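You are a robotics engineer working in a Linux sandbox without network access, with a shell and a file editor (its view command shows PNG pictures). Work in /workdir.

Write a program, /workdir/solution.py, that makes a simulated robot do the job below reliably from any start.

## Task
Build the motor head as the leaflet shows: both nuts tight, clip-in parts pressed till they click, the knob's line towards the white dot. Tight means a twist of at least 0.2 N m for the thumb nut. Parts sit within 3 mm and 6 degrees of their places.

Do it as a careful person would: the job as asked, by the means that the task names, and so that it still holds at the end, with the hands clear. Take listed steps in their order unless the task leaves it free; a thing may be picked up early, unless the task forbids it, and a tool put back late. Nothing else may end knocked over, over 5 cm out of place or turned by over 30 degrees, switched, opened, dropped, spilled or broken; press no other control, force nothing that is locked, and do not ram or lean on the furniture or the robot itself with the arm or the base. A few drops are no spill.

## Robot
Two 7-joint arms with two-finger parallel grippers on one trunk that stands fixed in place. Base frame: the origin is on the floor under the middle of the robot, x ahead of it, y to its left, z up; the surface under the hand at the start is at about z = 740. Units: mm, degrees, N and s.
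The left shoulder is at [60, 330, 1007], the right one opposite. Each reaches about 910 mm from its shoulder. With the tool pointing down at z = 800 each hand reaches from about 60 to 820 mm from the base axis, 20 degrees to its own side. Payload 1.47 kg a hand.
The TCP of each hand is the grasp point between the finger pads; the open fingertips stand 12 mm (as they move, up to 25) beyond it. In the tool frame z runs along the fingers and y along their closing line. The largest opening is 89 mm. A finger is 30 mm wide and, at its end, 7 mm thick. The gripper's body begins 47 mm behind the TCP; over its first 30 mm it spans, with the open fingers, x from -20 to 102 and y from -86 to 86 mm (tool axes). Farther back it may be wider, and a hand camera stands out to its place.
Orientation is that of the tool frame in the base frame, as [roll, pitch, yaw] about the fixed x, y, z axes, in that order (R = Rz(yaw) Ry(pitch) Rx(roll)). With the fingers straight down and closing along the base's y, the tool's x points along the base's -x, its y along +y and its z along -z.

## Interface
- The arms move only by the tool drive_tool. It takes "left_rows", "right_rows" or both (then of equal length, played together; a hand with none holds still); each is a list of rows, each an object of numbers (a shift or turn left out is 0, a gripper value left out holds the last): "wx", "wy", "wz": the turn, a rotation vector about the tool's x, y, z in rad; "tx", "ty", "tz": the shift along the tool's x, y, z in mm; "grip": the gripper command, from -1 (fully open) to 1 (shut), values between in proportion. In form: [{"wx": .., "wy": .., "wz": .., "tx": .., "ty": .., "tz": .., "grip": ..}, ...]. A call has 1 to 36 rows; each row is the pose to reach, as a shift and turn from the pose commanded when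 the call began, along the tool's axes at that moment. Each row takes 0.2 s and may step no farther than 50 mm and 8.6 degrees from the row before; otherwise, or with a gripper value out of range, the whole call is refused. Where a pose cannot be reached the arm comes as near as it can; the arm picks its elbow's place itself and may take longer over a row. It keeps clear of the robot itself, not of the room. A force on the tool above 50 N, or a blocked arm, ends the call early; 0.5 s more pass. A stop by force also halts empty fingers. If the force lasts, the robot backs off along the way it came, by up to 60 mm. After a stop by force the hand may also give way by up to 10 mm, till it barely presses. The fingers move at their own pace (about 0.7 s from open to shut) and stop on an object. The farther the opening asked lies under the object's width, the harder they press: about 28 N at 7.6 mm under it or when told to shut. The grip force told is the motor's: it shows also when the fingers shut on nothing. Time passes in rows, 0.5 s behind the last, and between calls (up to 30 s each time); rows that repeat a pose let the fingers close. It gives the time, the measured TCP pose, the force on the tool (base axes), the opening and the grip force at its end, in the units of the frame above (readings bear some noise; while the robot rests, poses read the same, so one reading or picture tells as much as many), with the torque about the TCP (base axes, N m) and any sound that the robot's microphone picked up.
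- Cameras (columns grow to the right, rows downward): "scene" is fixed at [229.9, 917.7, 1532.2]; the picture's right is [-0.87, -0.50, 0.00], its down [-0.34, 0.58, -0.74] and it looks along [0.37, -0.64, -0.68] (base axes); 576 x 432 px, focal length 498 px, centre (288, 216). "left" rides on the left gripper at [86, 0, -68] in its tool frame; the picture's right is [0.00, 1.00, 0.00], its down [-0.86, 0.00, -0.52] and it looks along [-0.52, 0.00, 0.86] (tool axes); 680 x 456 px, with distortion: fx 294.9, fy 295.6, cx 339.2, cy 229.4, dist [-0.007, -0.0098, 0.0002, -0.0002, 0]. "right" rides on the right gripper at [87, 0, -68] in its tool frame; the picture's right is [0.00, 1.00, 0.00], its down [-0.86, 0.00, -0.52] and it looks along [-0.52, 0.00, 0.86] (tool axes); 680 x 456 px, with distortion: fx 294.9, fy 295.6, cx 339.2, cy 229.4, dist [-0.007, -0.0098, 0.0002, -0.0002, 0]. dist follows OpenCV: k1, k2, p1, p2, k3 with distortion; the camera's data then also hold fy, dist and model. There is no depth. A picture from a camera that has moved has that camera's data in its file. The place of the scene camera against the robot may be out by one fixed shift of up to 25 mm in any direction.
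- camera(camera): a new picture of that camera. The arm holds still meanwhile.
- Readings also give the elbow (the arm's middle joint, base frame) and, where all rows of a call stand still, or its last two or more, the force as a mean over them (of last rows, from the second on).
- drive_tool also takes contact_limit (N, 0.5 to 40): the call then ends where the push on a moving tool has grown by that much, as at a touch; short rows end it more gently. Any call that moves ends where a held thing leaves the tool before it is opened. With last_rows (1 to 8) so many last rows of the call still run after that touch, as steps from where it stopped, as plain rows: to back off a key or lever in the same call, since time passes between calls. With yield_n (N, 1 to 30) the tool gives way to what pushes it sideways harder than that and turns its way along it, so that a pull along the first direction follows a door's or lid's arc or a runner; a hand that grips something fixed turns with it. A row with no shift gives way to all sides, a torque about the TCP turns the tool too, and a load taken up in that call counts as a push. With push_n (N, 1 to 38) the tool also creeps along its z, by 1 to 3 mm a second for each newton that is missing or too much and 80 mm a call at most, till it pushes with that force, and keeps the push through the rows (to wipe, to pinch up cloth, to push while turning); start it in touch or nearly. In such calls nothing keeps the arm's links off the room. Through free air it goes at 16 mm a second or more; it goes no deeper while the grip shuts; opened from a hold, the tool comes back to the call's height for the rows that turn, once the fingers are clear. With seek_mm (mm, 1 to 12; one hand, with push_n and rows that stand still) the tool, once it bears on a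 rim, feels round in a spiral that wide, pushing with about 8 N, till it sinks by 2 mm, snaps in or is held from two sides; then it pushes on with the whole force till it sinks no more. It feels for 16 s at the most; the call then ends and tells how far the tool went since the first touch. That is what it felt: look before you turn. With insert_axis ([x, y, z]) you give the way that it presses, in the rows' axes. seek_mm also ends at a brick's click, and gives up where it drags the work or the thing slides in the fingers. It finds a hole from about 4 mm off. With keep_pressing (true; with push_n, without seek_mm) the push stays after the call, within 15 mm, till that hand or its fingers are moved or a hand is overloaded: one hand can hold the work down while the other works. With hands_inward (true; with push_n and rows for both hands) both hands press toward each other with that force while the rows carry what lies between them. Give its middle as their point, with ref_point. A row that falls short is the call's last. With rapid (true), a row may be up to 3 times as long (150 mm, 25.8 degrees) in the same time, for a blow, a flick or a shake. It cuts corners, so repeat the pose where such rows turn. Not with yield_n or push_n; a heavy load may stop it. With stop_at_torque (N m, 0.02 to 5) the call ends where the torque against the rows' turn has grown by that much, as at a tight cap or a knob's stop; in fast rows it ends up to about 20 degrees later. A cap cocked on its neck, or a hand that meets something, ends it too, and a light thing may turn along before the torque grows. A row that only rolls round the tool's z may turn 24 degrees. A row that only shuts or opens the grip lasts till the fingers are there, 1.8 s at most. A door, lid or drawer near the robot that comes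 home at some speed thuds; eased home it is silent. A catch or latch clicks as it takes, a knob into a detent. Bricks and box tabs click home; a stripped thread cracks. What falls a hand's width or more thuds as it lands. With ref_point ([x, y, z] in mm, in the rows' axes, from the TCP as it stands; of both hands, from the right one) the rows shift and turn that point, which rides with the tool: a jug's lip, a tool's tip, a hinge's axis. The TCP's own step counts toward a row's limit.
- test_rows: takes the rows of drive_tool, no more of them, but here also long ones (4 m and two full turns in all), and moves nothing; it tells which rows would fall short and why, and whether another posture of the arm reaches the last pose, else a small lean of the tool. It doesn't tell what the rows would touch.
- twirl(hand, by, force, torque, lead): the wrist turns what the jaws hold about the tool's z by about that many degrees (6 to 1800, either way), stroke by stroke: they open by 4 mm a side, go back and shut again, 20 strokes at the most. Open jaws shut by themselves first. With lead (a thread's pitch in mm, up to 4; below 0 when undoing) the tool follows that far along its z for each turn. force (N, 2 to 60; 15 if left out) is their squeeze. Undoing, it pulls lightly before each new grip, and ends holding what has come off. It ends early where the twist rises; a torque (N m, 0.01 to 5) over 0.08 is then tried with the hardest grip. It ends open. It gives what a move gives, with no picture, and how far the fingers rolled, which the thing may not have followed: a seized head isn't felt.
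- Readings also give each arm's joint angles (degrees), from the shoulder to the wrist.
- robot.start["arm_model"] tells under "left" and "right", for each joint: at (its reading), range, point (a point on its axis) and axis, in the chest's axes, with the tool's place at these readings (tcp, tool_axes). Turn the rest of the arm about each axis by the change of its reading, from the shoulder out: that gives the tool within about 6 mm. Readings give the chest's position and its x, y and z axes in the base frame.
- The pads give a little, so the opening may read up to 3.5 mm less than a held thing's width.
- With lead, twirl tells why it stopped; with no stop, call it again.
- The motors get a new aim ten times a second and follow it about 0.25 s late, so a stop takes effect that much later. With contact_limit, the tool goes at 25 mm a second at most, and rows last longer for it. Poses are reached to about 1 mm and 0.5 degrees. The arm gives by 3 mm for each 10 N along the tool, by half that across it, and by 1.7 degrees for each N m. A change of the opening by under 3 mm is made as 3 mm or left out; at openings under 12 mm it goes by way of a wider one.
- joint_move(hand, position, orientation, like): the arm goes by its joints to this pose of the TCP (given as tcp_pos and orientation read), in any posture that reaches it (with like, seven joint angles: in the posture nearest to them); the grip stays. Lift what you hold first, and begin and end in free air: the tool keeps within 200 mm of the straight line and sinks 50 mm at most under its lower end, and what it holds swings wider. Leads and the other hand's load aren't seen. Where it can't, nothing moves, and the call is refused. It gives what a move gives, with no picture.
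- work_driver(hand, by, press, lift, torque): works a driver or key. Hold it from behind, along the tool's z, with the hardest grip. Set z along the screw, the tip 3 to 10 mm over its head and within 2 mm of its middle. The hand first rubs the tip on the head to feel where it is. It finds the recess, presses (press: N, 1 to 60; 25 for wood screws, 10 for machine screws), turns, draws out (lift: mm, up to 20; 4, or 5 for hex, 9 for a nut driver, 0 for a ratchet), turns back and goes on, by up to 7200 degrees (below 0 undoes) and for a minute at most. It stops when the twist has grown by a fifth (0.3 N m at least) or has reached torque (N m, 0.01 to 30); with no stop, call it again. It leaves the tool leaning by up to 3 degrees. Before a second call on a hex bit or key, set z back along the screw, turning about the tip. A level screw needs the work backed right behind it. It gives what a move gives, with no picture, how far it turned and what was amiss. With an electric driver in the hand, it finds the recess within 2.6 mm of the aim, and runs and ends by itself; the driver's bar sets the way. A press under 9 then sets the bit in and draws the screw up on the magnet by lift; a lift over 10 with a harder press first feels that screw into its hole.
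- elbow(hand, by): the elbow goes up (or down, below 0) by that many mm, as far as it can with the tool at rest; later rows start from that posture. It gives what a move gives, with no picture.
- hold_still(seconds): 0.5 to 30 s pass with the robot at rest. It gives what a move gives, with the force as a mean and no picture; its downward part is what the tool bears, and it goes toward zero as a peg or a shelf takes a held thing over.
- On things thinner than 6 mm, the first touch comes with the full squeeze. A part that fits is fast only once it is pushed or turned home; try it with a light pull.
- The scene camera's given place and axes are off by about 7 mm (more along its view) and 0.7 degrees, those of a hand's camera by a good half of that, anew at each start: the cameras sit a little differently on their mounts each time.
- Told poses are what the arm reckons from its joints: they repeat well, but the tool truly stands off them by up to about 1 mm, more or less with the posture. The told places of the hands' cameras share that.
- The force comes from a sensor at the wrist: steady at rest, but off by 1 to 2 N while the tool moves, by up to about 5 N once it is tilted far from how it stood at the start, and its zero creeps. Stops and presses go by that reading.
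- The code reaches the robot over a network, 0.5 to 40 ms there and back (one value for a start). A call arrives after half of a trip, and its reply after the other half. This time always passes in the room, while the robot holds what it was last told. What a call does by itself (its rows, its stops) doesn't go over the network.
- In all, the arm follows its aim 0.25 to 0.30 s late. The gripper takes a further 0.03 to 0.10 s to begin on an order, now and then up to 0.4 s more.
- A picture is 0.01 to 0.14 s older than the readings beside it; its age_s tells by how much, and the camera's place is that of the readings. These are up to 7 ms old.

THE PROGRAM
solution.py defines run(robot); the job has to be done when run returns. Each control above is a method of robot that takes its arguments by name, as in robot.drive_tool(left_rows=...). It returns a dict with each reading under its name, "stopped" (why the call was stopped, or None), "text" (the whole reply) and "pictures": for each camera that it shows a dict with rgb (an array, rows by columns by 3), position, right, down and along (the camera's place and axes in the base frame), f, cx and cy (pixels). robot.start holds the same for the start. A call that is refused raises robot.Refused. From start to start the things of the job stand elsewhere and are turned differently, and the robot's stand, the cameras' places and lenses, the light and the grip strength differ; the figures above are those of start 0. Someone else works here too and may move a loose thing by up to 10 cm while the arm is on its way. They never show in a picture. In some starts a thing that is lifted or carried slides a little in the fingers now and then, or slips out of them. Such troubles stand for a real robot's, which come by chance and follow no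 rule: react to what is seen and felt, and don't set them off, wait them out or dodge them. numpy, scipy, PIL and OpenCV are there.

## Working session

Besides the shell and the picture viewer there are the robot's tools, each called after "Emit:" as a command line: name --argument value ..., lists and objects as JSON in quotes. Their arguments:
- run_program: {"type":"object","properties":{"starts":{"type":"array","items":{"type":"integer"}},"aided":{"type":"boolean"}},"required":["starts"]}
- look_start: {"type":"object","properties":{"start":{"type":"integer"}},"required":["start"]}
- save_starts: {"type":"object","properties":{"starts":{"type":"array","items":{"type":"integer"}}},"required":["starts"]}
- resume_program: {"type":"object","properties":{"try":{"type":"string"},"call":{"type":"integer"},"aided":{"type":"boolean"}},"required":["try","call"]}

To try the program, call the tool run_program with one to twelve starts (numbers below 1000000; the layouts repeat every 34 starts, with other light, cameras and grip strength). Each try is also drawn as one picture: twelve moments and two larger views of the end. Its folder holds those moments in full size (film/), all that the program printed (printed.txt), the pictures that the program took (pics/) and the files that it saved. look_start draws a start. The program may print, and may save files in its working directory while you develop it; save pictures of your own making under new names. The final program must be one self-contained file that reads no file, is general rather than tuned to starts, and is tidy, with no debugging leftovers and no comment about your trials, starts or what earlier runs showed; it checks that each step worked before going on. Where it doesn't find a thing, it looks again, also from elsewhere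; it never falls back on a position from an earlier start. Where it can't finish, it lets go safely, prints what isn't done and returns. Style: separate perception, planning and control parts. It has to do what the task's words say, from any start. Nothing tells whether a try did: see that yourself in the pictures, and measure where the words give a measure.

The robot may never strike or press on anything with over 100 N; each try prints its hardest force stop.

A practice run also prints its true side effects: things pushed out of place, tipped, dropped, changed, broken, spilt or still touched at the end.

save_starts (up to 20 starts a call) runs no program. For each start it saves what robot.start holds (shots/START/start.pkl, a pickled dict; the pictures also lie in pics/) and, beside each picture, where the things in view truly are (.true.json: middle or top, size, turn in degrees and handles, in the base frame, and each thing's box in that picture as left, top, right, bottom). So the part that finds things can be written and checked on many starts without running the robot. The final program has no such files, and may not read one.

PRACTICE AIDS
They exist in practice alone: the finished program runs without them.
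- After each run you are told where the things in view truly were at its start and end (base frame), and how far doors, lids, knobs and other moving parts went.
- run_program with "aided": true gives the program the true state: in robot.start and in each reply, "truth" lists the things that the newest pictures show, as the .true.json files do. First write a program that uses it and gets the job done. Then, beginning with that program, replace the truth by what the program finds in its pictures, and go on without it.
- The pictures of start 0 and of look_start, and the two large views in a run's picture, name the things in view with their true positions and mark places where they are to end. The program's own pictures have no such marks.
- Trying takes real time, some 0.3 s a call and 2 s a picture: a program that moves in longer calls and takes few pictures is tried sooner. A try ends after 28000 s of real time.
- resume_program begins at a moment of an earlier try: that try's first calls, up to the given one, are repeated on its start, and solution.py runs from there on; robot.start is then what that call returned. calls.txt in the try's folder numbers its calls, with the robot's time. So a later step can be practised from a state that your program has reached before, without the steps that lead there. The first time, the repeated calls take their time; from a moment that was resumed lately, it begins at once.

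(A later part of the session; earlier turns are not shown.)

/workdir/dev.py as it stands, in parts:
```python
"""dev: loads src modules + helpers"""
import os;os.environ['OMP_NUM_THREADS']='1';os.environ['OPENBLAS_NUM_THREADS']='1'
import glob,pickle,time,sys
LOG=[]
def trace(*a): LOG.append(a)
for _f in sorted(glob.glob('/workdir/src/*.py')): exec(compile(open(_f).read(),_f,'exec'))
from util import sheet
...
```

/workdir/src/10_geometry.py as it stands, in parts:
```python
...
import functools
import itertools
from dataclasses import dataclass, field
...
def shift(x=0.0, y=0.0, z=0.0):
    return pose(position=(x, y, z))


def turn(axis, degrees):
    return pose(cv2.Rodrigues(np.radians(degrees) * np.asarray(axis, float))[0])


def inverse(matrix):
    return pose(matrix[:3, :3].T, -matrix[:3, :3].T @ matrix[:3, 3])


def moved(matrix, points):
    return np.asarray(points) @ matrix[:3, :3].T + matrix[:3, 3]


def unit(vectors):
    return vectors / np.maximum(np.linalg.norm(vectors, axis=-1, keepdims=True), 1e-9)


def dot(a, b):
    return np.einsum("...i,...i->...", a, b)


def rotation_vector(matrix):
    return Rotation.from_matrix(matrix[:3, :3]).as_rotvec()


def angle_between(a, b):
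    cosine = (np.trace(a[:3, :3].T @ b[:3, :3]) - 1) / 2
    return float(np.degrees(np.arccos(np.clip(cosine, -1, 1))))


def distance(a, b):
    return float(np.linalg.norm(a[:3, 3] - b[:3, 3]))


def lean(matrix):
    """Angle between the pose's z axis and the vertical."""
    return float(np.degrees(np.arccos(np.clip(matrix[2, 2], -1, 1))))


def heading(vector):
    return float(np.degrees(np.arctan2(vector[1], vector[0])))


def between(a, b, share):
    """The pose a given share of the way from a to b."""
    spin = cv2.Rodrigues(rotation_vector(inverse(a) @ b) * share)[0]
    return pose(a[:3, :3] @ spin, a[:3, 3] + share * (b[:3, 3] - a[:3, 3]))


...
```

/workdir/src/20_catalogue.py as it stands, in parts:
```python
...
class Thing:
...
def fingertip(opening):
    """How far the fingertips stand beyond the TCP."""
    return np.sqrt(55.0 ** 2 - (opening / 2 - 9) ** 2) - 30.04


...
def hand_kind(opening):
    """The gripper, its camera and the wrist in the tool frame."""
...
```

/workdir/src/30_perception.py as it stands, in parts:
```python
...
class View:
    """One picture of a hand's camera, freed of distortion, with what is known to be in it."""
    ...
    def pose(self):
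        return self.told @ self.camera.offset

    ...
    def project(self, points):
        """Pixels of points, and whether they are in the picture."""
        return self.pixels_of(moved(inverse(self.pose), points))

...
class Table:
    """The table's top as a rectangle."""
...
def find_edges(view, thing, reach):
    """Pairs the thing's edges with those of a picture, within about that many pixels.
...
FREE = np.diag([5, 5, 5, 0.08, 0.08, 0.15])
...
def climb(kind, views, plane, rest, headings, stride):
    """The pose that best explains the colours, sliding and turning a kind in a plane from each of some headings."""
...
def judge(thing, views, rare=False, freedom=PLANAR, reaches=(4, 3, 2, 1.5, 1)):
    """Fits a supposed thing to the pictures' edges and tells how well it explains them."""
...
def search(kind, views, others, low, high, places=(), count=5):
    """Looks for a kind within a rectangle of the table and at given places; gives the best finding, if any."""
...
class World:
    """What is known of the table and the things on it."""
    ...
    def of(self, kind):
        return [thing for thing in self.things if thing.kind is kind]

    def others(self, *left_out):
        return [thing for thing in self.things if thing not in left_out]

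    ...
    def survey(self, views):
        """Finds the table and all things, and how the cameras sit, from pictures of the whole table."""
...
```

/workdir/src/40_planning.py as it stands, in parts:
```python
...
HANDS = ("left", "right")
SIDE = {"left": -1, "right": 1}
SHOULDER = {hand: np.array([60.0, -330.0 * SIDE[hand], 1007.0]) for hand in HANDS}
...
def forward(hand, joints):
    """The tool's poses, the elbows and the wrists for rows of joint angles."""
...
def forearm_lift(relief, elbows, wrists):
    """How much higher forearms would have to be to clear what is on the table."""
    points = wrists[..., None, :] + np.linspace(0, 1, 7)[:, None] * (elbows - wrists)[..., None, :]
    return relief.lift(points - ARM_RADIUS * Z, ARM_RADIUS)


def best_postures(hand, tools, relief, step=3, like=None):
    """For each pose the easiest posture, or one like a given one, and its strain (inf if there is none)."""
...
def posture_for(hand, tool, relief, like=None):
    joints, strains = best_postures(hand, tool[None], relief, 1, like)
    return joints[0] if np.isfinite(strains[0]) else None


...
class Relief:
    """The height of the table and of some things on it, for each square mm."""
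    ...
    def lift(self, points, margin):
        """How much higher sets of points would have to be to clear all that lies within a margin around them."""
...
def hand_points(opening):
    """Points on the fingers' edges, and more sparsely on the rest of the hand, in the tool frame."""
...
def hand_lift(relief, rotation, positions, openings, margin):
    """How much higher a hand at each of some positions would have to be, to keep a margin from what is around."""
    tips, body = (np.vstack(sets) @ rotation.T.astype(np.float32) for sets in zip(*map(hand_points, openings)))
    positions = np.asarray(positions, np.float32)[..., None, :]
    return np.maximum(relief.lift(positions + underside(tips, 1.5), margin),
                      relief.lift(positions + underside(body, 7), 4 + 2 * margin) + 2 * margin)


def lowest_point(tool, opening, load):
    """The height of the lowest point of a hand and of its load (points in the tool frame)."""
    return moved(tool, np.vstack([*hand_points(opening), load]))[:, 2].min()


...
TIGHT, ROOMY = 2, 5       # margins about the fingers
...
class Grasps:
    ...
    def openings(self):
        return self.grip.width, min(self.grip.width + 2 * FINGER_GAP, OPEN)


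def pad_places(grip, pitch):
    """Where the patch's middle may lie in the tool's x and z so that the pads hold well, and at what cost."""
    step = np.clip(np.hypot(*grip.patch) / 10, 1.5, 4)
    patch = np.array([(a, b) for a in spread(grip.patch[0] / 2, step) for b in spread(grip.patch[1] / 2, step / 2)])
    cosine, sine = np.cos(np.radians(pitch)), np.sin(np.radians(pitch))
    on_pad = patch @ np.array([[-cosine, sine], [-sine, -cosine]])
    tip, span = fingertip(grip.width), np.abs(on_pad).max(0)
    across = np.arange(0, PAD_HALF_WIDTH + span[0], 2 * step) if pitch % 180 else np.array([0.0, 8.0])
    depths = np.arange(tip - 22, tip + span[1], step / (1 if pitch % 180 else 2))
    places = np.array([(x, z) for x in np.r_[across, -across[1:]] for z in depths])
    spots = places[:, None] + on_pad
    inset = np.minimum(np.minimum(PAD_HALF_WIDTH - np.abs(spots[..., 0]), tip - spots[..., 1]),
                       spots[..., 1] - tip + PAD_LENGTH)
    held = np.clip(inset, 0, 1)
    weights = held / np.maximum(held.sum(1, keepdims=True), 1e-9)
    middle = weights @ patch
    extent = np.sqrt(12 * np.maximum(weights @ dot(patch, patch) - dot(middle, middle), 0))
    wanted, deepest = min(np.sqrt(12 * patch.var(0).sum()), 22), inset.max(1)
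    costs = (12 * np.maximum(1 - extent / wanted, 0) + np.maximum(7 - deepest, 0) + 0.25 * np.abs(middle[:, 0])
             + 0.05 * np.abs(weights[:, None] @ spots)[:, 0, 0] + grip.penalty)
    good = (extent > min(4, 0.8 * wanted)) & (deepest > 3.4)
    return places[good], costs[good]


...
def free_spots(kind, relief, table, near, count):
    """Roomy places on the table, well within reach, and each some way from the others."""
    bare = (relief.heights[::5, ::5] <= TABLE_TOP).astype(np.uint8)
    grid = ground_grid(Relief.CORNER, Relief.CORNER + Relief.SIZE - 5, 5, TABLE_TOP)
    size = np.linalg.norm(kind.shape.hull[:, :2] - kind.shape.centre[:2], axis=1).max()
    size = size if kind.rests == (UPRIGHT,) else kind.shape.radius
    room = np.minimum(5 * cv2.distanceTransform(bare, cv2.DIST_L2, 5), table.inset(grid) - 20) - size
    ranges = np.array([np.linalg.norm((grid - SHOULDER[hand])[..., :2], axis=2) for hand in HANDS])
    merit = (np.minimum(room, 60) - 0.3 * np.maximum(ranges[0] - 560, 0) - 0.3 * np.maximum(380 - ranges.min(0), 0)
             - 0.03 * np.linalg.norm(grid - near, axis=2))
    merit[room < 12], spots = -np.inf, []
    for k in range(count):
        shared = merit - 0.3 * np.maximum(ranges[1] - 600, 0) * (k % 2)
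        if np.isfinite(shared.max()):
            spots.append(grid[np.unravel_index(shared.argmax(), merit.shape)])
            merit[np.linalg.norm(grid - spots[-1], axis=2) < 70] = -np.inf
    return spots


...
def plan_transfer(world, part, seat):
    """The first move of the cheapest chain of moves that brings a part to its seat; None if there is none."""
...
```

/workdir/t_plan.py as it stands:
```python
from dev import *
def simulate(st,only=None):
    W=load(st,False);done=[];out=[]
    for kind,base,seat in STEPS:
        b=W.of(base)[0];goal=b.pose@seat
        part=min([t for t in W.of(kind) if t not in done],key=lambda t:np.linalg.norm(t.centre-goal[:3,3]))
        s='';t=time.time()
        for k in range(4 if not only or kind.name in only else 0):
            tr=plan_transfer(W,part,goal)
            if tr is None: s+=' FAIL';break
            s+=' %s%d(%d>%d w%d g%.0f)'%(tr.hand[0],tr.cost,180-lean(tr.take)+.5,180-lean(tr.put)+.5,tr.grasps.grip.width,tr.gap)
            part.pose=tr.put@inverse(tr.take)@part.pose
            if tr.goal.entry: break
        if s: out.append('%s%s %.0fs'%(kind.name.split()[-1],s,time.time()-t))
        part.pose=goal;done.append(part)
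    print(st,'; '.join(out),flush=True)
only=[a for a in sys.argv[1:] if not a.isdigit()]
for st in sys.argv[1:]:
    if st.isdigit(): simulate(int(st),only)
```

```bash
cd /workdir && python - <<'E'
s=open('src/40_planning.py').read()
s=s.replace("np.array([[-cosine, sine], [-sine, -cosine]])","np.array([[cosine, sine], [sine, -cosine]])")
s=s.replace("size = size if kind.rests == (UPRIGHT,) else kind.shape.radius","size = kind.shape.radius if kind.rare_rests or len(kind.rests) > 1 else size")
open('src/40_planning.py','w').write(s)
E
(time ./py t_plan.py 34 36) 2>&1 & (./py -m cProfile -s cumtime t_plan.py 35 | head -40); wait
```

```text
34 post l4(35>45 w25 g0) 1s; post FAIL 1s; board r1(15>15 w68 g0) 0s; capacitor l3(15>15 w22 g0) l15(60>30 w22 g0) 14s; relay l10(15>15 w22 g0) l12(60>30 w22 g0) 3s; silencer l3(30>30 w22 g0) 0s; silencer r1(15>15 w22 g0) 0s; filter l6(0>0 w20 g0) 1s; gasket r18(0>0 w20 g3) 1s; motor l7(15>15 w60 g0) 0s; mount r6(30>30 w42 g0) 2s; cover l0(0>0 w52 g0) 1s; nut l0(0>0 w27 g0) 1s; nut l0(0>0 w27 g0) 1s; lens l30(0>90 w14 g3) 2s; rocker l3(0>0 w26 g7) 0s; knob l1(0>0 w29 g0) 1s; pad l15(0>0 w41 g8) 2s; cap l5(0>0 w59 g0) 1s; handle l0(0>0 w26 g0) 1s
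35 post l6(20>60 w25 g0) 1s; post l8(20>60 w25 g0) 1s; board r18(15>75 w68 g0) l0(15>15 w68 g0) 4s; capacitor l3(15>15 w22 g0) l19(60>30 w22 g0) 15s; relay r9(30>60 w22 g0) l4(15>15 w22 g0) 5s; silencer r5(0>0 w22 g0) 1s; silencer l2(30>30 w22 g0) l0(0>0 w22 g0) 2s; filter r6(15>15 w64 g0) 1s; gasket r26(30>30 w20 g4) 2s; motor r25(30>30 w60 g5) 0s; mount r5(15>15 w42 g0) 2s; cover l0(0>0 w52 g0) 1s; nut r0(0>0 w27 g0) 1s; nut l0(0>0 w27 g0) 1s; lens FAIL 8s; rocker l8(15>15 w26 g8) 0s; knob l3(15>15 w29 g0) 1s; pad l16(0>0 w41 g8) 2s; cap l6(0>0 w59 g0) 1s; handle l1(15>15 w26 g0) 1s
         8184106 function calls (8167950 primitive calls) in 50.727 seconds

   Ordered by: cumulative time

   ncalls  tottime  percall  cumtime  percall filename:lineno(function)
    408/1    0.004    0.000   50.728   50.728 {built-in method builtins.exec}
        1    0.000    0.000   50.728   50.728 t_plan.py:1(<module>)
        1    0.004    0.004   50.271   50.271 t_plan.py:2(simulate)
       24    0.007    0.000   50.264    2.094 40_planning.py:340(plan_transfer)
      320    0.378    0.001   48.921    0.153 40_planning.py:240(__init__)
   115200    0.683    0.000   39.176    0.000 40_planning.py:261(_stance)
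    39515   14.827    0.000   37.323    0.001 40_planning.py:156(hand_lift)
      288    0.009    0.000   28.914    0.100 40_planning.py:330(stops)
    80110    7.062    0.000   13.570    0.000 40_planning.py:124(lift)
    79030    2.406    0.000    8.273    0.000 40_planning.py:150(underside)
   240330    3.769    0.000    5.427    0.000 40_planning.py:133(<genexpr>)
     1620    0.012    0.000    4.734    0.003 40_planning.py:255(<genexpr>)
    79030    0.091    0.000    4.730    0.000 _arraysetops_impl.py:145(unique)
     1080    0.435    0.000    4.713    0.004 40_planning.py:76(best_postures)
    79030    0.995    0.000    4.604    0.000 _arraysetops_impl.py:348(_unique1d)
   159156    4.559    0.000    4.559    0.000 {method 'argsort' of 'numpy.ndarray' objects}
       17    0.535    0.031    4.541    0.267 40_planning.py:213(grasps_of)
    11943    1.948    0.000    3.188    0.000 10_geometry.py:105(clearance)
     1272    0.006    0.000    3.061    0.002 10_geometry.py:243(clearance)
     1080    1.865    0.002    2.913    0.003 40_planning.py:42(postures)
   389923    0.170    0.000    2.539    0.000 fromnumeric.py:51(_wrapfunc)
   131084    1.757    0.000    1.757    0.000 {method 'reduce' of 'numpy.ufunc' objects}
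   300665    0.235    0.000    1.643    0.000 fromnumeric.py:2241(clip)
    13498    1.246    0.000    1.246    0.000 10_geometry.py:98(_across)
    80126    0.047    0.000    1.147    0.000 fromnumeric.py:1129(argsort)
   300665    1.093    0.000    1.093    0.000 _methods.py:98(_clip)
       24    0.051    0.002    1.062    0.044 40_planning.py:107(__init__)
   184783    0.066    0.000    0.980    0.000 {method 'clip' of 'numpy.ndarray' objects}
    85631    0.042    0.000    0.902    0.000 {method 'max' of 'numpy.ndarray' objects}
       57    0.002    0.000    0.902    0.016 __init__.py:1(<module>)
   118545    0.444    0.000    0.897    0.000 40_planning.py:158(<genexpr>)
    85631    0.027    0.000    0.860    0.000 _methods.py:41(_amax)
     1646    0.167    0.000    0.703    0.000 10_geometry.py:124(hit)
   115246    0.251    0.000    0.653    0.000 10_geometry.py:66(lean)
36 post l5(20>60 w25 g0) 1s; post l8(35>45 w25 g0) 1s; board r3(0>0 w68 g0) l19(60>30 w68 g0) 2s; capacitor r8(0>0 w46 g0) l16(30>60 w22 g7) 67s; relay r4(15>15 w22 g0) r9(60>30 w22 g0) l4(15>15 w22 g0) 14s; silencer l2(30>30 w22 g0) 0s; silencer r3(30>30 w22 g0) 0s; filter l9(15>15 w20 g9) 0s; gasket r7(15>15 w20 g0) l12(0>0 w20 g3) 3s; motor l9(30>30 w60 g0) 0s; mount l2(0>0 w42 g0) 2s; cover l1(15>15 w52 g0) 0s; nut l3(0>0 w27 g0) 1s; nut l7(0>0 w27 g0) 1s; lens l5(0>0 w14 g0) r20(0>90 w14 g3) 10s; rocker l4(0>0 w26 g7) 0s; knob l1(0>0 w29 g0) 1s; pad l15(0>0 w41 g8) 2s; cap l5(0>0 w59 g0) 1s; handle r21(60>30 w20 g0) 1s

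real	2m23.667s
user	2m22.985s
sys	0m0.296s
```

```bash
cd /workdir
cat >> src/40_planning.py <<'E'


# ---- Pressing, looking and getting there ----

def pressing_pose(hand, point, relief, like):
    """A pose in which the shut fingertips bear on a point from above, and its cost."""
    tools = []
    for tilt, angle in itertools.product((0, 15, -15, 30), range(0, 360, 15)):
        edge = shift(15.5 * np.sign(tilt), 0, -fingertip(0))
        tools.append(shift(*point) @ turn(Z, angle) @ turn(X, 180) @ turn(Y, tilt) @ edge)
    joints, strains = best_postures(hand, np.array(tools), relief, like=like)
    costs = strains + np.abs(joints - like).sum(1) / 60
    for k in np.flatnonzero(np.isfinite(costs)):
        tight, roomy = (hand_lift(relief, tools[k][:3, :3], tools[k][:3, 3], (0,), m) for m in (TIGHT, ROOMY))
        costs[k] += np.inf if tight > 0.5 else 3 * (roomy > 0) + (180 - lean(tools[k])) / 2
    return tools[costs.argmin()], costs.min()


CAMERA_IN_TOOL = pose(Rotation.from_matrix([[0, -0.857, -0.516], [1, 0, 0], [0, -0.516, 0.857]]).as_matrix(), (86.5, 0, -68))


def looking_pose(eye, target, bearing):
    """The tool's pose in which its camera looks at a target, with the picture's top towards a bearing."""
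    along, top = unit(np.subtract(target, eye, dtype=float)), turn(Z, bearing)[:3, 0]
    down = unit(dot(top, along) * along - top)
    return pose(np.stack([np.cross(down, along), down, along], 1), eye) @ inverse(CAMERA_IN_TOOL)


def parking_pose(hand):
    return shift(270, -620 * SIDE[hand], 1080) @ turn(Z, -55 * SIDE[hand]) @ turn(X, 180)


def ladder(hand, tool, opening, load, relief, like=None):
    """Poses from a tool's pose up to the height of travel, as straight up as the arm can go, and the top's posture."""
    rise = max(relief.level - lowest_point(tool, opening, load), 0)
    inward, rungs = unit((SHOULDER[hand] - tool[:3, 3]) * (1, 1, 0)), []
    for height in np.linspace(0, rise, 2 + int(rise / 45)):
        for pull in (0, 8, 16, 30, 50, 80, -20, -50) if height else (0,):
            rung = shift(*(height * Z + pull * inward)) @ tool
            joints = posture_for(hand, rung, relief, like)
            if joints is not None:
                rungs.append(rung)
                like = joints
                break
        else:
            rungs.append(shift(z=height) @ tool)
    return rungs, like


def route(hand, start, goal, opening, load, relief, splits=3):
    """Postures that lead to a goal posture such that the moves by the joints between them stay high and straight."""
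    shares = np.linspace(0, 1, 21)[:, None]
    tools, elbows, wrists = forward(hand, start + shares * (goal - start))
    points = np.vstack([hand_points(opening)[0][::8], hand_points(opening)[1][::4], load])
    swept, places = points @ tools[:, :3, :3].transpose(0, 2, 1) + tools[:, None, :3, 3], tools[:, :3, 3]
    chord = places[0] + shares * (places[-1] - places[0])
    lifts = np.maximum(relief.lift(swept, 20) + 12, forearm_lift(relief, elbows, wrists) + 10)
    lifts = np.maximum(lifts, relief.level - 15 - swept[..., 2].min(1))
    tilts = np.array([180 - lean(tool) for tool in tools])
    good = (lifts.max() <= max(lifts[0], lifts[-1], 0) + 2 and np.linalg.norm(places - chord, axis=1).max() < 130
            and places[:, 2].min() > places[[0, -1], 2].min() - 30 and tilts.max() < tilts[[0, -1]].max() + 12)
    if good or not splits:
        return [goal]
    middle = tools[10].copy()
    if tilts[10] > tilts[[0, -1]].max():
        middle = turn(unit(np.cross(middle[:3, 2], -Z)), tilts[10] - tilts[[0, -1]].mean()) @ middle
    for outward, extra in itertools.product((0.5, 1, 0, -0.5), (8, 40, 80)):
        middle[:3, 3] = chord[10] + outward * (places[10] - chord[10]) * (1, 1, 0)
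        middle[2, 3] += extra + max(relief.level - lowest_point(middle, opening, load), 0)
        via = posture_for(hand, middle, relief, (start + goal) / 2) if relief.lift(moved(middle, points), 20) < -20 else None
        if via is not None and np.abs(via - (start + goal) / 2).max() < 60:
            return [*route(hand, start, via, opening, load, relief, splits - 1),
                    *route(hand, via, goal, opening, load, relief, splits - 1)]
    return [goal]
E
cat >> src/30_perception.py <<'E'

    def place(self, thing, new_pose):
        """Notes a thing's pose; what has been built moves as one."""
        built = [*self.seats, *self.of(DECK)]
        change = new_pose @ inverse(thing.pose)
        for other in built if thing in built else [thing]:
            other.pose = change @ other.pose

    def track(self, thing, views):
        """Fits a thing to fresh pictures near its known place; False if they don't show it there."""
        self.stage(views, thing)
        plane = shift(*thing.centre)
        findings = [judge(Thing(thing.kind, thing.pose), views, reaches=(5, 3, 2, 1.5, 1, 1))]
        if findings[0].support < 0.7:
            start = climb(thing.kind, views, plane, inverse(plane) @ thing.pose, (0,), 4)
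            findings.append(judge(Thing(thing.kind, start), views))
        best = max(findings, key=lambda f: f.support + 0.1 * f.quality)
        trace("track", thing, best, views)
        if best.credible:
            self.place(thing, best.thing.pose)
        return best.credible

    def seen_in_hand(self, part, view):
        """The part as a picture shows it between the fingers, where it can only slide and turn in the pads' plane."""
        self.stage([view], part)
        axes = view.hand.pose[:3, :3]
        freedom = np.kron(np.eye(2), axes) @ np.diag([2, 0.4, 2, 0.004, 0.05, 0.004])
        if part.kind.order == 1 and part.kind.grips[0].headings > 1:
            freedom[3:, 5] = 0.05 * part.pose[:3, 2]
        plane = pose(axes, part.centre) @ turn(X, 90)
        slid = climb(part.kind, [view], plane, inverse(plane) @ part.pose, (0, -15, 15), 2)
        kept, other = (judge(Thing(part.kind, start), [view], freedom=freedom) for start in (part.pose, slid))
        trace("hand", part, kept, other, view)
        return other if other.support > kept.support + 0.12 else kept
E
cat > src/50_control.py <<'E'


# ======================================================================================
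# Control
# ======================================================================================

class Setback(Exception):
    """A step didn't go as planned, and has to be tried anew after a fresh look."""


class Arm:
    """One arm with its gripper and its camera, and the part that it holds."""

    def __init__(self, robot, hand, readings, world):
        self.robot, self.hand, self.readings, self.world = robot, hand, readings, world
        self.part, self.part_in_hand, self.clicks = None, None, 0

    def reading(self, name):
        return np.array(self.readings[f"{self.hand}_{name}"], float)

    @property
    def tool(self):
        axes = Rotation.from_euler("xyz", self.reading("orientation"), degrees=True).as_matrix()
        return pose(axes, self.reading("tcp_pos"))

    @property
    def joints(self):
        return self.reading("joint angles")

    @property
    def opening(self):
        return int(np.clip(self.reading("grip_width").round(), 0, 89))

    @property
    def load(self):
        """Points on the outside of the held part, in the tool frame."""
        return moved(self.part_in_hand, self.part.kind.shape.hull) if self.part else np.zeros((0, 3))

    def call(self, control, **arguments):
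        try:
            reply = getattr(self.robot, control)(**arguments)
        except self.robot.Refused as refusal:
            raise Setback(f"{control} was refused: {refusal}") from None
        self.readings.update(reply)
        self.clicks += bool(re.search(r"heard:.*(snap|click)", reply["text"]))
        if self.part:
            self.part.pose = self.tool @ self.part_in_hand
        trace("call", self, control, arguments, reply)
        return reply

    def drive(self, rows, **options):
        return self.call("drive_tool", **{f"{self.hand}_rows": rows}, **options)

    def move(self, *waypoints, step=35.0, limit=None):
        """Goes straight through poses, by that many mm a row; with a limit it stops at a touch and then gives True."""
        path = [self.tool]
        for goal in waypoints:
            start = path[-1]
            count = int(np.ceil(max(distance(start, goal) / step, angle_between(start, goal) / 6, 1)))
            path += [between(start, goal, (k + 1) / count) for k in range(count)]
        path.append(path[-1])
        for first in range(0, len(path) - 1, 36):
            changes = [inverse(path[first]) @ goal for goal in path[first + 1:first + 37]]
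            rows = [dict(zip(("tx", "ty", "tz", "wx", "wy", "wz"), map(float, [*c[:3, 3], *rotation_vector(c)])))
                    for c in changes]
            stopped = self.drive(rows, **({"contact_limit": limit} if limit else {}))["stopped"]
            if stopped and not limit:
                raise Setback(f"the {self.hand} arm was stopped: {stopped}")
            if stopped:
                return True
        return False

    def settle(self, goal, step=20.0):
        """Goes to a pose, and makes up for what it is still off."""
        for _ in range(3):
            if distance(self.tool, goal) < 0.3 and angle_between(self.tool, goal) < 0.15:
                return
            self.move(goal, step=step)
        if distance(self.tool, goal) > 2 or angle_between(self.tool, goal) > 1.5:
            raise Setback(f"the {self.hand} arm fell short")

    def grip(self, opening):
        command = float(np.clip(1 - 2 * opening / OPEN, -1, 1))
        self.drive([{"grip": command}, {"grip": command}])

    def relief(self):
        return Relief(self.world.others(self.part))

    def rise(self):
        """Goes straight up to the height of travel."""
        rungs, _ = ladder(self.hand, self.tool, self.opening, self.load, self.relief(), self.joints)
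        if distance(rungs[0], rungs[-1]) > 5:
            self.move(*rungs[1:], step=25)

    def travel(self, tool, joints=None):
        """Goes from one pose at the height of travel to another."""
        relief = self.relief()
        joints = posture_for(self.hand, tool, relief) if joints is None else joints
        if joints is None:
            raise Setback(f"the {self.hand} arm can't reach there")
        if np.abs(joints - self.joints).max() < 12:
            self.move(tool)
            return
        stages = route(self.hand, self.joints, joints, self.opening, self.load, relief)
        for stage, goal in zip(stages, [*forward(self.hand, np.array(stages))[0][:-1], tool]):
            angles = Rotation.from_matrix(goal[:3, :3]).as_euler("xyz", degrees=True)
            reply = self.call("joint_move", hand=self.hand, position=goal[:3, 3].tolist(), orientation=angles.tolist(),
                              like=stage.tolist())
            if reply["stopped"]:
                raise Setback(f"the {self.hand} arm was stopped: {reply['stopped']}")

    def hover(self, tool):
        """Goes high above a pose; gives the way down to it."""
        rungs, joints = ladder(self.hand, tool, self.opening, self.load, self.relief())
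        self.travel(rungs[-1], joints)
        return rungs[-2::-1]

    def look(self):
        picture = self.call("camera", camera=self.hand)["pictures"][self.hand]
        return View(picture, self.world.cameras[self.hand], Thing(hand_kind(self.opening), self.tool))

    def take(self, part, grip):
        """Shuts the fingers on a part, which comes to lie in the middle between them."""
        self.grip(grip.width - 8 if part.kind.soft else 0)
        if not grip.width - 9 < self.reading("grip_width") < grip.width + 2.5:
            raise Setback(f"the fingers didn't close on the {part.kind.name}")
        held = inverse(self.tool) @ part.pose
        self.part, self.part_in_hand = part, held

    def let_go(self, opening):
        self.part = None
        self.grip(opening)
E
cat > src/60_job.py <<'E'


# ======================================================================================
# The job
# ======================================================================================

# Where each camera stands for the first look round, where on the table it looks, and the bearing of the picture's top.
SURVEY = {
    "left": (((430, 120, 1060), (600, 180), -140), ((620, 0, 1120), (620, 60), -100), ((610, 180, 1130), (620, 180), 0),
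             ((760, 430, 1110), (720, 430), 0), ((600, 680, 1110), (620, 620), 40), ((640, 400, 1120), (620, 330), 90),
             ((440, 500, 1100), (540, 500), 120)),
    "right": (((430, -200, 1060), (600, -150), 130), ((640, -20, 1120), (620, -60), 90), ((600, -100, 1130), (600, -60), 0),
              ((760, -230, 1110), (760, -230), 0), ((620, -400, 1110), (640, -330), -70),
              ((440, -330, 1100), (540, -300), -110)),
}

PECKS = [(0, 0)] + [(r * np.cos(a), r * np.sin(a)) for r, n in ((1.2, 6), (2.4, 10), (3.6, 14))
                    for a in np.arange(n) * 2 * np.pi / n]


class Job:
    def __init__(self, robot):
        self.world, readings = World(), dict(robot.start)
        self.arms = {hand: Arm(robot, hand, readings, self.world) for hand in HANDS}

    def use(self, hand):
        """Gives an arm the table to itself."""
        for other in self.arms.values():
            if other.hand != hand and distance(other.tool, parking_pose(other.hand)) > 20:
                other.rise()
                other.travel(parking_pose(other.hand))
        return self.arms.get(hand)

    def look_round(self):
        views = []
        for hand, stations in SURVEY.items():
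            arm = self.use(hand)
            arm.grip(OPEN)
            for eye, target, bearing in stations:
                arm.travel(looking_pose(eye, (*target, TABLE_TOP), bearing))
                views.append(arm.look())
        return views

    def pick(self, part, transfer):
        arm, world = self.use(transfer.hand), self.world
        grasp, planned = inverse(part.pose) @ transfer.take, part.pose
        width, wide = transfer.grasps.openings
        arm.grip(OPEN)
        way = arm.hover(transfer.take)
        views = [arm.look()]
        if not world.track(part, views):
            raise Setback(f"the {part.kind.name} isn't where it was")
        relief, tool = arm.relief(), part.pose @ grasp
        height = max(40, hand_lift(Relief(world.things), tool[:3, :3], tool[:3, 3], (OPEN,), ROOMY) + 10)
        arm.move(*[rung for rung in way if rung[2, 3] > tool[2, 3] + height + 20], shift(z=height) @ tool)
        views.append(arm.look())
        if not world.track(part, views[1:]):
            raise Setback(f"the {part.kind.name} isn't where it was")
        tool = part.pose @ grasp
        arm.grip(wide)
        arm.settle(shift(z=height) @ tool)
        if arm.move(shift(z=3) @ tool, step=5, limit=5):
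            raise Setback(f"the hand met something on its way to the {part.kind.name}")
        arm.move(tool, step=1.5, limit=5)
        arm.take(part, transfer.grasps.grip)
        arm.move(shift(z=20) @ arm.tool, step=7)
        arm.rise()
        world.seen_in_hand(part, arm.look())
        return arm

    def put_down(self, arm, place, transfer):
        tool = place @ inverse(arm.part_in_hand)
        way = arm.hover(tool)
        arm.move(*way[:-1], shift(z=12) @ tool, step=25)
        arm.settle(shift(z=12) @ tool)
        arm.move(shift(z=-1) @ tool, step=1, limit=3)
        arm.let_go(transfer.grasps.openings[1])
        arm.move(shift(z=25) @ arm.tool, step=6)
        arm.rise()

    def insert(self, arm, base, seat, transfer):
        part, world = arm.part, self.world
        kind = part.kind
        way = arm.hover(base.pose @ seat @ inverse(arm.part_in_hand))
        for height in (None, kind.entry + 25):
            if height:
                tool = base.pose @ seat @ inverse(arm.part_in_hand)
                arm.move(*[rung for rung in way if rung[2, 3] > tool[2, 3] + height + 20], shift(z=height) @ tool, step=20)
            view = arm.look()
            found = world.seen_in_hand(part, view)
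            if kind is COVER:
                arm.part_in_hand = inverse(arm.tool) @ found.thing.pose
            else:
                world.track(base, [view])
        tool = base.pose @ seat @ inverse(arm.part_in_hand)
        bottom = transfer.gap if transfer.gap else -1
        for dx, dy in PECKS[:17]:
            aim = shift(*(turn(Z, heading(tool[:3, 1]) - 90)[:3, :3] @ (dx, dy, 0))) @ tool
            arm.settle(shift(z=kind.entry + 3) @ aim, step=8)
            arm.move(shift(z=bottom) @ aim, step=1.2, limit=4)
            height = arm.tool[2, 3] - tool[2, 3]
            trace("peck", kind.name, dx, dy, height, transfer.gap)
            if height < max(kind.entry - 3.5, transfer.gap + 1):
                break
            arm.move(shift(z=kind.entry + 3) @ aim, step=4)
        else:
            arm.move(shift(z=bottom) @ shift(*-aim[:3, 3] + tool[:3, 3]) @ aim, step=1.2, limit=15)
            trace("peck-failed", kind.name, arm.tool[2, 3] - tool[2, 3])
        clicks = arm.clicks
        if height > transfer.gap + 1:
            arm.move(shift(z=bottom - 2) @ aim, step=1, limit=12)
            trace("pushed", kind.name, arm.tool[2, 3] - tool[2, 3])
        if kind is NUT:
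            for _ in range(5):
                reply = arm.call("twirl", hand=arm.hand, by=1440, force=20, torque=0.35, lead=1.0)
                if "torque asked" in reply["text"]:
                    break
        arm.let_go(transfer.grasps.openings[1])
        arm.move(shift(z=25) @ arm.tool, step=6)
        arm.rise()
        part.pose = base.pose @ seat
        world.seats[part] = seat
        for x, y in kind.press_at:
            self.press(arm, part, moved(part.pose, (x, y, kind.shape.high[2])))
        arm.grip(OPEN)
        trace("after", part, arm.look(), world)

    def press(self, arm, part, point):
        tool, cost = pressing_pose(arm.hand, point, Relief(self.world.others(part)), arm.joints)
        if not np.isfinite(cost):
            raise Setback("no way to press")
        arm.grip(0)
        way = arm.hover(tool)
        arm.move(*way[:-1], shift(z=part.kind.entry + 8) @ tool, step=25)
        arm.settle(shift(z=part.kind.entry + 8) @ tool)
        clicks = arm.clicks
        for limit in (3, 10, 22, 38) if part.kind.clips else (3, 10):
            arm.move(shift(z=-25) @ arm.tool, step=1.2, limit=limit)
            trace("press", part.kind.name, limit, arm.tool[2, 3] - tool[2, 3], arm.clicks - clicks)
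            if arm.clicks > clicks:
                break
        arm.move(shift(z=20) @ arm.tool, step=6)
        arm.rise()

    def fit(self, kind, base, seat):
        world = self.world
        for _ in range(4):
            goal = base.pose @ seat
            part = min((t for t in world.of(kind) if t not in world.seats), key=lambda t: distance(t.pose, goal))
            transfer = plan_transfer(world, part, goal)
            trace("transfer", part, transfer)
            if transfer is None:
                raise Setback(f"no way was found to move the {kind.name}")
            place = transfer.put @ inverse(transfer.take) @ part.pose
            seat_here = inverse(base.pose) @ place
            arm = self.pick(part, transfer)
            if transfer.goal.entry:
                self.insert(arm, base, seat_here, transfer)
                return
            self.put_down(arm, place, transfer)

    def build(self, first=0):
        if not first:
            self.world.survey(self.look_round())
        for number, (kind, base, seat) in list(enumerate(STEPS))[first:]:
            trace("step", number, self)
            try:
                self.fit(kind, self.world.of(base)[0], seat)
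            except Setback as setback:
                print(number, kind.name, setback)
                for arm in self.arms.values():
                    if arm.part:
                        return
                    arm.rise()
        self.use(None)


def run(robot):
    Job(robot).build()
E
sed -i 's/^import itertools$/import itertools\nimport re/' src/10_geometry.py
cat > devtail.py <<'E'


# ---------------- dev tail ----------------
import pickle, time, os, traceback
cv2.setNumThreads(1)
np.set_printoptions(precision=2, suppress=True, linewidth=200)
_log = open('log.txt', 'a'); _n = {'calls': 0, 'img': 0, 't': 0}
KINDS = {k.name: k for k in list(globals().values()) if isinstance(k, Kind)}
def _w(*a): print(*a, file=_log, flush=True)
def _delta(a, b, frame=np.eye(4)):
    R = frame[:3, :3].T
    return 'd%s r%s' % (R @ (b.centre - a.centre), np.degrees(R @ rotation_vector(b.pose @ inverse(a.pose))))
def _img(v, things, tag):
    _n['img'] += 1; s = 1.5
    im = cv2.resize(v.image.astype(np.uint8)[..., ::-1], None, fx=s, fy=s, interpolation=cv2.INTER_CUBIC)
    for t in things:
        f = find_edges(v, t, 1)
        if f is not None:
            for p in (v.project(f[0])[0] + .5) * s - .5: cv2.circle(im, (int(p[0] * 8), int(p[1] * 8)), 5, (255, 255, 0), -1, cv2.LINE_AA, 3)
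    name = 'i%03d_%s' % (_n['img'], tag.replace(' ', '_').replace("'", ''))
    cv2.imwrite(name + '.jpg', im, [1, 88]); return name
def _state(W):
    return dict(cams={h: (c.offset, c.pivot, c.table_tone) for h, c in W.cameras.items()}, table=W.table and (W.table.low, W.table.high),
                things=[(t.kind.name, t.pose, W.seats.get(t)) for t in W.things])
def _restore(W, d):
    for h, c in d['cams'].items(): W.cameras[h].offset, W.cameras[h].pivot, W.cameras[h].table_tone = c
    W.table = Table(*d['table']); W.things = []
    for n, p, s in d['things']:
        W.things.append(Thing(KINDS[n], p))
        if s is not None: W.seats[W.things[-1]] = s
def trace(tag, *a):
    if tag == 'call':
        arm, control, args, r = a; _n['calls'] += 1; _n['t'] = r.get('time', _n['t'])
        if control == 'camera':
            p = dict(r['pictures'][arm.hand]); p['rgb'] = cv2.imencode('.png', p['rgb'])[1]
            pickle.dump(dict(pic=p, hand=arm.hand, tool=arm.tool, opening=arm.opening, world=_state(arm.world), held=arm.part and arm.world.things.index(arm.part)), open('c%04d.pkl' % _n['calls'], 'wb'))
            _w('  #%d camera' % _n['calls']); return
        rows = args.get(arm.hand + '_rows'); x = ''
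        if rows: x = '%dr %s' % (len(rows), ' '.join('%s=%.2f' % kv for kv in rows[-1].items() if abs(kv[1]) > .004 or kv[0] == 'grip')) + ' ' + ' '.join('%s=%s' % kv for kv in args.items() if 'rows' not in kv[0])
        if control == 'joint_move': x = 'dq%.0f' % np.abs(arm.joints - args['like']).max()
        extra = [l for l in r['text'].split('\n') if not re.match(r'(left|right)_|time|chest|truth', l) and 'as much as was asked' not in l and l.strip()]
        _w('  #%d %.0fs %s %s %s p%s F%s w%.1f %s %s' % (_n['calls'], _n['t'], arm.hand[0], control[:5], x, arm.tool[:3, 3], arm.reading('ft_force'), arm.reading('grip_width'), 'STOP' if r['stopped'] else '', ' | '.join(extra)[:300]))
    elif tag == 'track':
        t, f, views = a; _w(' track', t.kind.name, 'q%.1f s%.2f' % (f.quality, f.support), _delta(t, f.thing), _img(views[-1], [f.thing], t.kind.name))
    elif tag == 'hand':
        t, k, o, v = a; _w(' hand', t.kind.name, *['q%.1f s%.2f %s;' % (f.quality, f.support, _delta(t, f.thing, v.hand.pose)) for f in (k, o)], _img(v, [k.thing], 'hand'))
    elif tag == 'after':
        t, v, W = a; W.stage([v], t); f = judge(Thing(t.kind, t.pose), [v], freedom=FREE * .5)
        _w(' after', t.kind.name, 'q%.1f s%.2f' % (f.quality, f.support), _delta(t, f.thing), _img(v, [f.thing], 'after'))
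    elif tag == 'find':
        f = a[1]
        if f is None or f.quality < 3.2 or f.support < .55: _w(' find', a[0], f and 'q%.1f s%.2f %s' % (f.quality, f.support, f.thing.centre))
    elif tag == 'transfer':
        t, tr = a; _w('TRANSFER', t.kind.name, t.centre, 'lean %.0f' % lean(t.pose), tr and '%s cost%.0f tilt %.0f>%.0f w%.0f gap%.1f %s' % (tr.hand, tr.cost, 180 - lean(tr.take), 180 - lean(tr.put), tr.grasps.grip.width, tr.gap, 'seat' if tr.goal.entry else 'table %s' % tr.goal.pose[:3, 3]))
    elif tag == 'step':
        _w('STEP', a[0], STEPS[a[0]][0].name, 'call', _n['calls'], 'sim %.0f cpu %.0f' % (_n['t'], time.process_time()))
        pickle.dump(dict(_state(a[1].world), calls=_n['calls']), open('step%02d.pkl' % a[0], 'wb'))
    else: _w(' ' + tag, *[round(float(x), 2) if isinstance(x, (float, np.floating)) else x for x in a])
RESUME = None
def run(robot):
    job = Job(robot)
    try:
        if RESUME:
            d = pickle.load(open('/workdir/%s/step%02d.pkl' % RESUME, 'rb')); _restore(job.world, d); _n['calls'] = d['calls']
            job.arms['left'].call('hold_still', seconds=0.5)
            job.build(RESUME[1])
        else: job.build()
    finally: _w('END sim %.0f cpu %.0f' % (_n['t'], time.process_time()))
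E
cat > build.py <<'E'
import glob,sys,re,ast
src=''.join(open(f).read() for f in sorted(glob.glob('/workdir/src/*.py')))
if sys.argv[1:]==['final']:
    src=re.sub(r'(?m)^ *trace\(.*\)\n','',src);assert 'trace' not in src
else:
    src="import os;os.environ['OMP_NUM_THREADS']='1';os.environ['OPENBLAS_NUM_THREADS']='1'\n"+src+open('/workdir/devtail.py').read()
    if sys.argv[1:]:
        run=glob.glob('runs/'+sys.argv[1]+'*')[0];n=int(sys.argv[2]);src=src.replace('RESUME = None','RESUME = %r'%((run,n),))
        import pickle;print(run,'call',pickle.load(open(f'{run}/step{n:02d}.pkl','rb'))['calls'])
ast.parse(src);open('/workdir/solution.py','w').write(src)
E
./py build.py && ./py - <<'E'
from dev import *
r=Relief([])
for h in HANDS:
    print(posture_for(h,parking_pose(h),r))
    for eye,t,b in SURVEY[h]: print(h,posture_for(h,looking_pose(eye,(*t,740),b),r))
E
./py t_plan.py 37 38 post lens rocker & ./py t_plan.py 39 40 post lens rocker; wait
```

```text
[-53.8  -23.33  -0.23 121.18  -0.09  82.15   1.  ]
left [  14.92   -5.54    2.05  121.89   11.24   56.75 -129.  ]
left [ 18.4   29.79  -0.66  70.09  22.96  79.38 -86.  ]
left [ 19.21  -8.33  -0.79 128.39 -19.91  30.27  33.  ]
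left [-10.88  18.13   1.3   95.2    5.48  42.24 -13.  ]
left [-32.86   5.52   1.1  114.12   7.59  32.03   5.  ]
left [  7.88  23.57  -1.25  77.51 -19.72  84.74  99.  ]
left [ -3.32  -7.94  -1.85 122.69 -29.67  66.52 130.  ]
[-53.8  -23.33  -0.23 121.18  -0.09  82.15   1.  ]
right [  69.37  -21.    -63.18  131.97   16.99   48.56 -139.  ]
right [ 15.6   27.11   0.18  75.69  25.79  74.45 -80.  ]
right [ 25.45  -4.22   2.24 123.39 -17.65  31.8   42.  ]
right [  9.6   17.5   -0.09 100.06  -9.2   32.07  16.  ]
right [  2.73   5.37   2.79 107.41 -23.87  57.49  88.  ]
right [ 14.82  -8.78   3.8  121.95 -25.35  72.53 140.  ]
37 rocker l4(0>0 w26 g7) 0s
39 rocker l3(0>0 w26 g7) 1s
38 rocker l9(0>0 w26 g7) 0s
40 rocker l5(15>15 w33 g8) 0s
```

Emit:
run_program --starts '[36,37,38]' --aided false

```text
start 36: the program ran to its end; ended at 84 s after 48 calls; force stops 0; side effects: mh post0 is still touched; picture: runs/015_start36/film.png
truly, at the start (base frame, mm): head deck middle [656.0, 230.0, 818.0], turned -90.0 degrees; motor gasket middle [827.0, -218.0, 745.0], turned 112.0 degrees; built motor middle [718.0, -28.0, 796.0], turned -84.0 degrees; motor mount middle [473.0, 93.0, 747.0], turned -50.0 degrees; exhaust filter middle [598.0, -124.0, 770.0], turned 180.0 degrees; head cover middle [712.0, 591.0, 814.0], turned -83.0 degrees; air filter pad middle [532.0, 467.0, 747.0], turned -159.0 degrees; silencer block middle [592.0, 11.0, 773.0], turned 68.0 degrees; silencer block middle [690.0, -272.0, 773.0], turned -148.0 degrees; cord post middle [521.0, 550.0, 749.0], turned 82.0 degrees; cord post middle [440.0, 501.0, 749.0], turned 47.0 degrees; speed board middle [598.0, -187.0, 748.0], turned 175.0 degrees; round capacitor middle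 [440.0, 215.0, 751.0], turned 24.0 degrees; square relay middle [678.0, -204.0, 751.0], turned -123.0 degrees; thumb nut middle [433.0, 283.0, 749.0], turned -90.0 degrees; thumb nut middle [455.0, -221.0, 749.0], turned -79.0 degrees
truly, at the end (base frame, mm): head deck middle [656.0, 230.0, 818.0], turned -90.0 degrees; motor gasket middle [827.0, -218.0, 745.0], turned 112.0 degrees; built motor middle [718.0, -28.0, 796.0], turned -84.0 degrees; motor mount middle [473.0, 93.0, 747.0], turned -50.0 degrees; exhaust filter middle [598.0, -124.0, 770.0], turned 180.0 degrees; head cover middle [712.0, 591.0, 814.0], turned -83.0 degrees; air filter pad middle [532.0, 467.0, 747.0], turned -159.0 degrees; silencer block middle [592.0, 11.0, 773.0], turned 68.0 degrees; silencer block middle [690.0, -272.0, 773.0], turned -148.0 degrees; cord post middle [605.0, 464.0, 946.0], turned 162.0 degrees; cord post middle [440.0, 501.0, 749.0], turned 47.0 degrees; speed board middle [598.0, -187.0, 748.0], turned 175.0 degrees; round capacitor middle [440.0, 215.0, 751.0], turned 24.0 degrees; square relay middle [678.0, -204.0, 751.0], turned -123.0 degrees; thumb nut middle [433.0, 283.0, 749.0], turned -90.0 degrees; thumb nut middle [455.0, -221.0, 749.0], turned -79.0 degrees
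0 cord post joint_move was refused: it found no way there; nothing moved

start 37: the program ran to its end; ended at 86 s after 48 calls; force stops 0; side effects: mh post1 is still touched; picture: runs/015_start37/film.png
truly, at the start (base frame, mm): head deck middle [645.0, 216.0, 818.0], turned 91.0 degrees; motor gasket middle [732.0, -265.0, 745.0], turned -180.0 degrees; built motor middle [697.0, -102.0, 796.0], turned -83.0 degrees; motor mount middle [595.0, -243.0, 747.0], turned 145.0 degrees; exhaust filter middle [603.0, -366.0, 770.0], turned -120.0 degrees; head cover middle [706.0, 575.0, 814.0], turned 97.0 degrees; air filter pad middle [425.0, 421.0, 747.0], turned 79.0 degrees; silencer block middle [448.0, -265.0, 773.0], turned 96.0 degrees; silencer block middle [482.0, -167.0, 773.0], turned 124.0 degrees; cord post middle [394.0, 232.0, 749.0], turned 65.0 degrees; cord post middle [480.0, 385.0, 749.0], turned 87.0 degrees; speed board middle [537.0, -58.0, 748.0], turned 41.0 degrees; round capacitor middle [472.0, 30.0, 751.0], turned -47.0 degrees; square relay middle [481.0, 250.0, 751.0], turned -100.0 degrees; thumb nut middle [526.0, 517.0, 749.0], turned -30.0 degrees; thumb nut middle [549.0, -174.0, 749.0], turned -5.0 degrees
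truly, at the end (base frame, mm): head deck middle [645.0, 216.0, 818.0], turned 91.0 degrees; motor gasket middle [732.0, -265.0, 745.0], turned -180.0 degrees; built motor middle [697.0, -102.0, 796.0], turned -83.0 degrees; motor mount middle [595.0, -243.0, 747.0], turned 145.0 degrees; exhaust filter middle [603.0, -366.0, 770.0], turned -120.0 degrees; head cover middle [706.0, 575.0, 814.0], turned 97.0 degrees; air filter pad middle [425.0, 421.0, 747.0], turned 79.0 degrees; silencer block middle [448.0, -265.0, 773.0], turned 96.0 degrees; silencer block middle [482.0, -167.0, 773.0], turned 124.0 degrees; cord post middle [394.0, 232.0, 749.0], turned 65.0 degrees; cord post middle [574.0, 355.0, 947.0], turned 155.0 degrees; speed board middle [537.0, -58.0, 748.0], turned 41.0 degrees; round capacitor middle [472.0, 30.0, 751.0], turned -47.0 degrees; square relay middle [481.0, 250.0, 751.0], turned -100.0 degrees; thumb nut middle [526.0, 517.0, 749.0], turned -30.0 degrees; thumb nut middle [549.0, -174.0, 749.0], turned -5.0 degrees
0 cord post no way was found to move the cord post
1 cord post joint_move was refused: it found no way there; nothing moved

start 38: the program ran to its end; ended at 88 s after 48 calls; force stops 0; side effects: mh post1 is still touched; picture: runs/015_start38/film.png
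truly, at the start (base frame, mm): head deck middle [592.0, 282.0, 818.0], turned -86.0 degrees; motor gasket middle [799.0, -130.0, 745.0], turned 112.0 degrees; built motor middle [700.0, 25.0, 796.0], turned -82.0 degrees; motor mount middle [549.0, -230.0, 747.0], turned -133.0 degrees; exhaust filter middle [521.0, -119.0, 770.0], turned -170.0 degrees; head cover middle [633.0, 714.0, 814.0], turned -176.0 degrees; air filter pad middle [501.0, 496.0, 747.0], turned 2.0 degrees; silencer block middle [489.0, -49.0, 773.0], turned -26.0 degrees; silencer block middle [627.0, -240.0, 773.0], turned -111.0 degrees; cord post middle [648.0, 542.0, 749.0], turned -21.0 degrees; cord post middle [581.0, 520.0, 749.0], turned -30.0 degrees; speed board middle [580.0, -18.0, 748.0], turned -80.0 degrees; round capacitor middle [503.0, 73.0, 751.0], turned 124.0 degrees; square relay middle [419.0, -158.0, 751.0], turned -150.0 degrees; thumb nut middle [418.0, 115.0, 749.0], turned -167.0 degrees; thumb nut middle [624.0, -129.0, 749.0], turned 46.0 degrees
truly, at the end (base frame, mm): head deck middle [592.0, 282.0, 818.0], turned -86.0 degrees; motor gasket middle [799.0, -130.0, 745.0], turned 112.0 degrees; built motor middle [700.0, 25.0, 796.0], turned -82.0 degrees; motor mount middle [549.0, -230.0, 747.0], turned -133.0 degrees; exhaust filter middle [521.0, -119.0, 770.0], turned -170.0 degrees; head cover middle [633.0, 714.0, 814.0], turned -176.0 degrees; air filter pad middle [501.0, 496.0, 747.0], turned 2.0 degrees; silencer block middle [489.0, -49.0, 773.0], turned -26.0 degrees; silencer block middle [627.0, -240.0, 773.0], turned -111.0 degrees; cord post middle [648.0, 542.0, 749.0], turned -21.0 degrees; cord post middle [589.0, 548.0, 949.0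], turned -124.0 degrees; speed board middle [580.0, -18.0, 748.0], turned -80.0 degrees; round capacitor middle [503.0, 73.0, 751.0], turned 124.0 degrees; square relay middle [419.0, -158.0, 751.0], turned -150.0 degrees; thumb nut middle [418.0, 115.0, 749.0], turned -167.0 degrees; thumb nut middle [624.0, -129.0, 749.0], turned 46.0 degrees
0 cord post joint_move was refused: it found no way there; nothing moved
```

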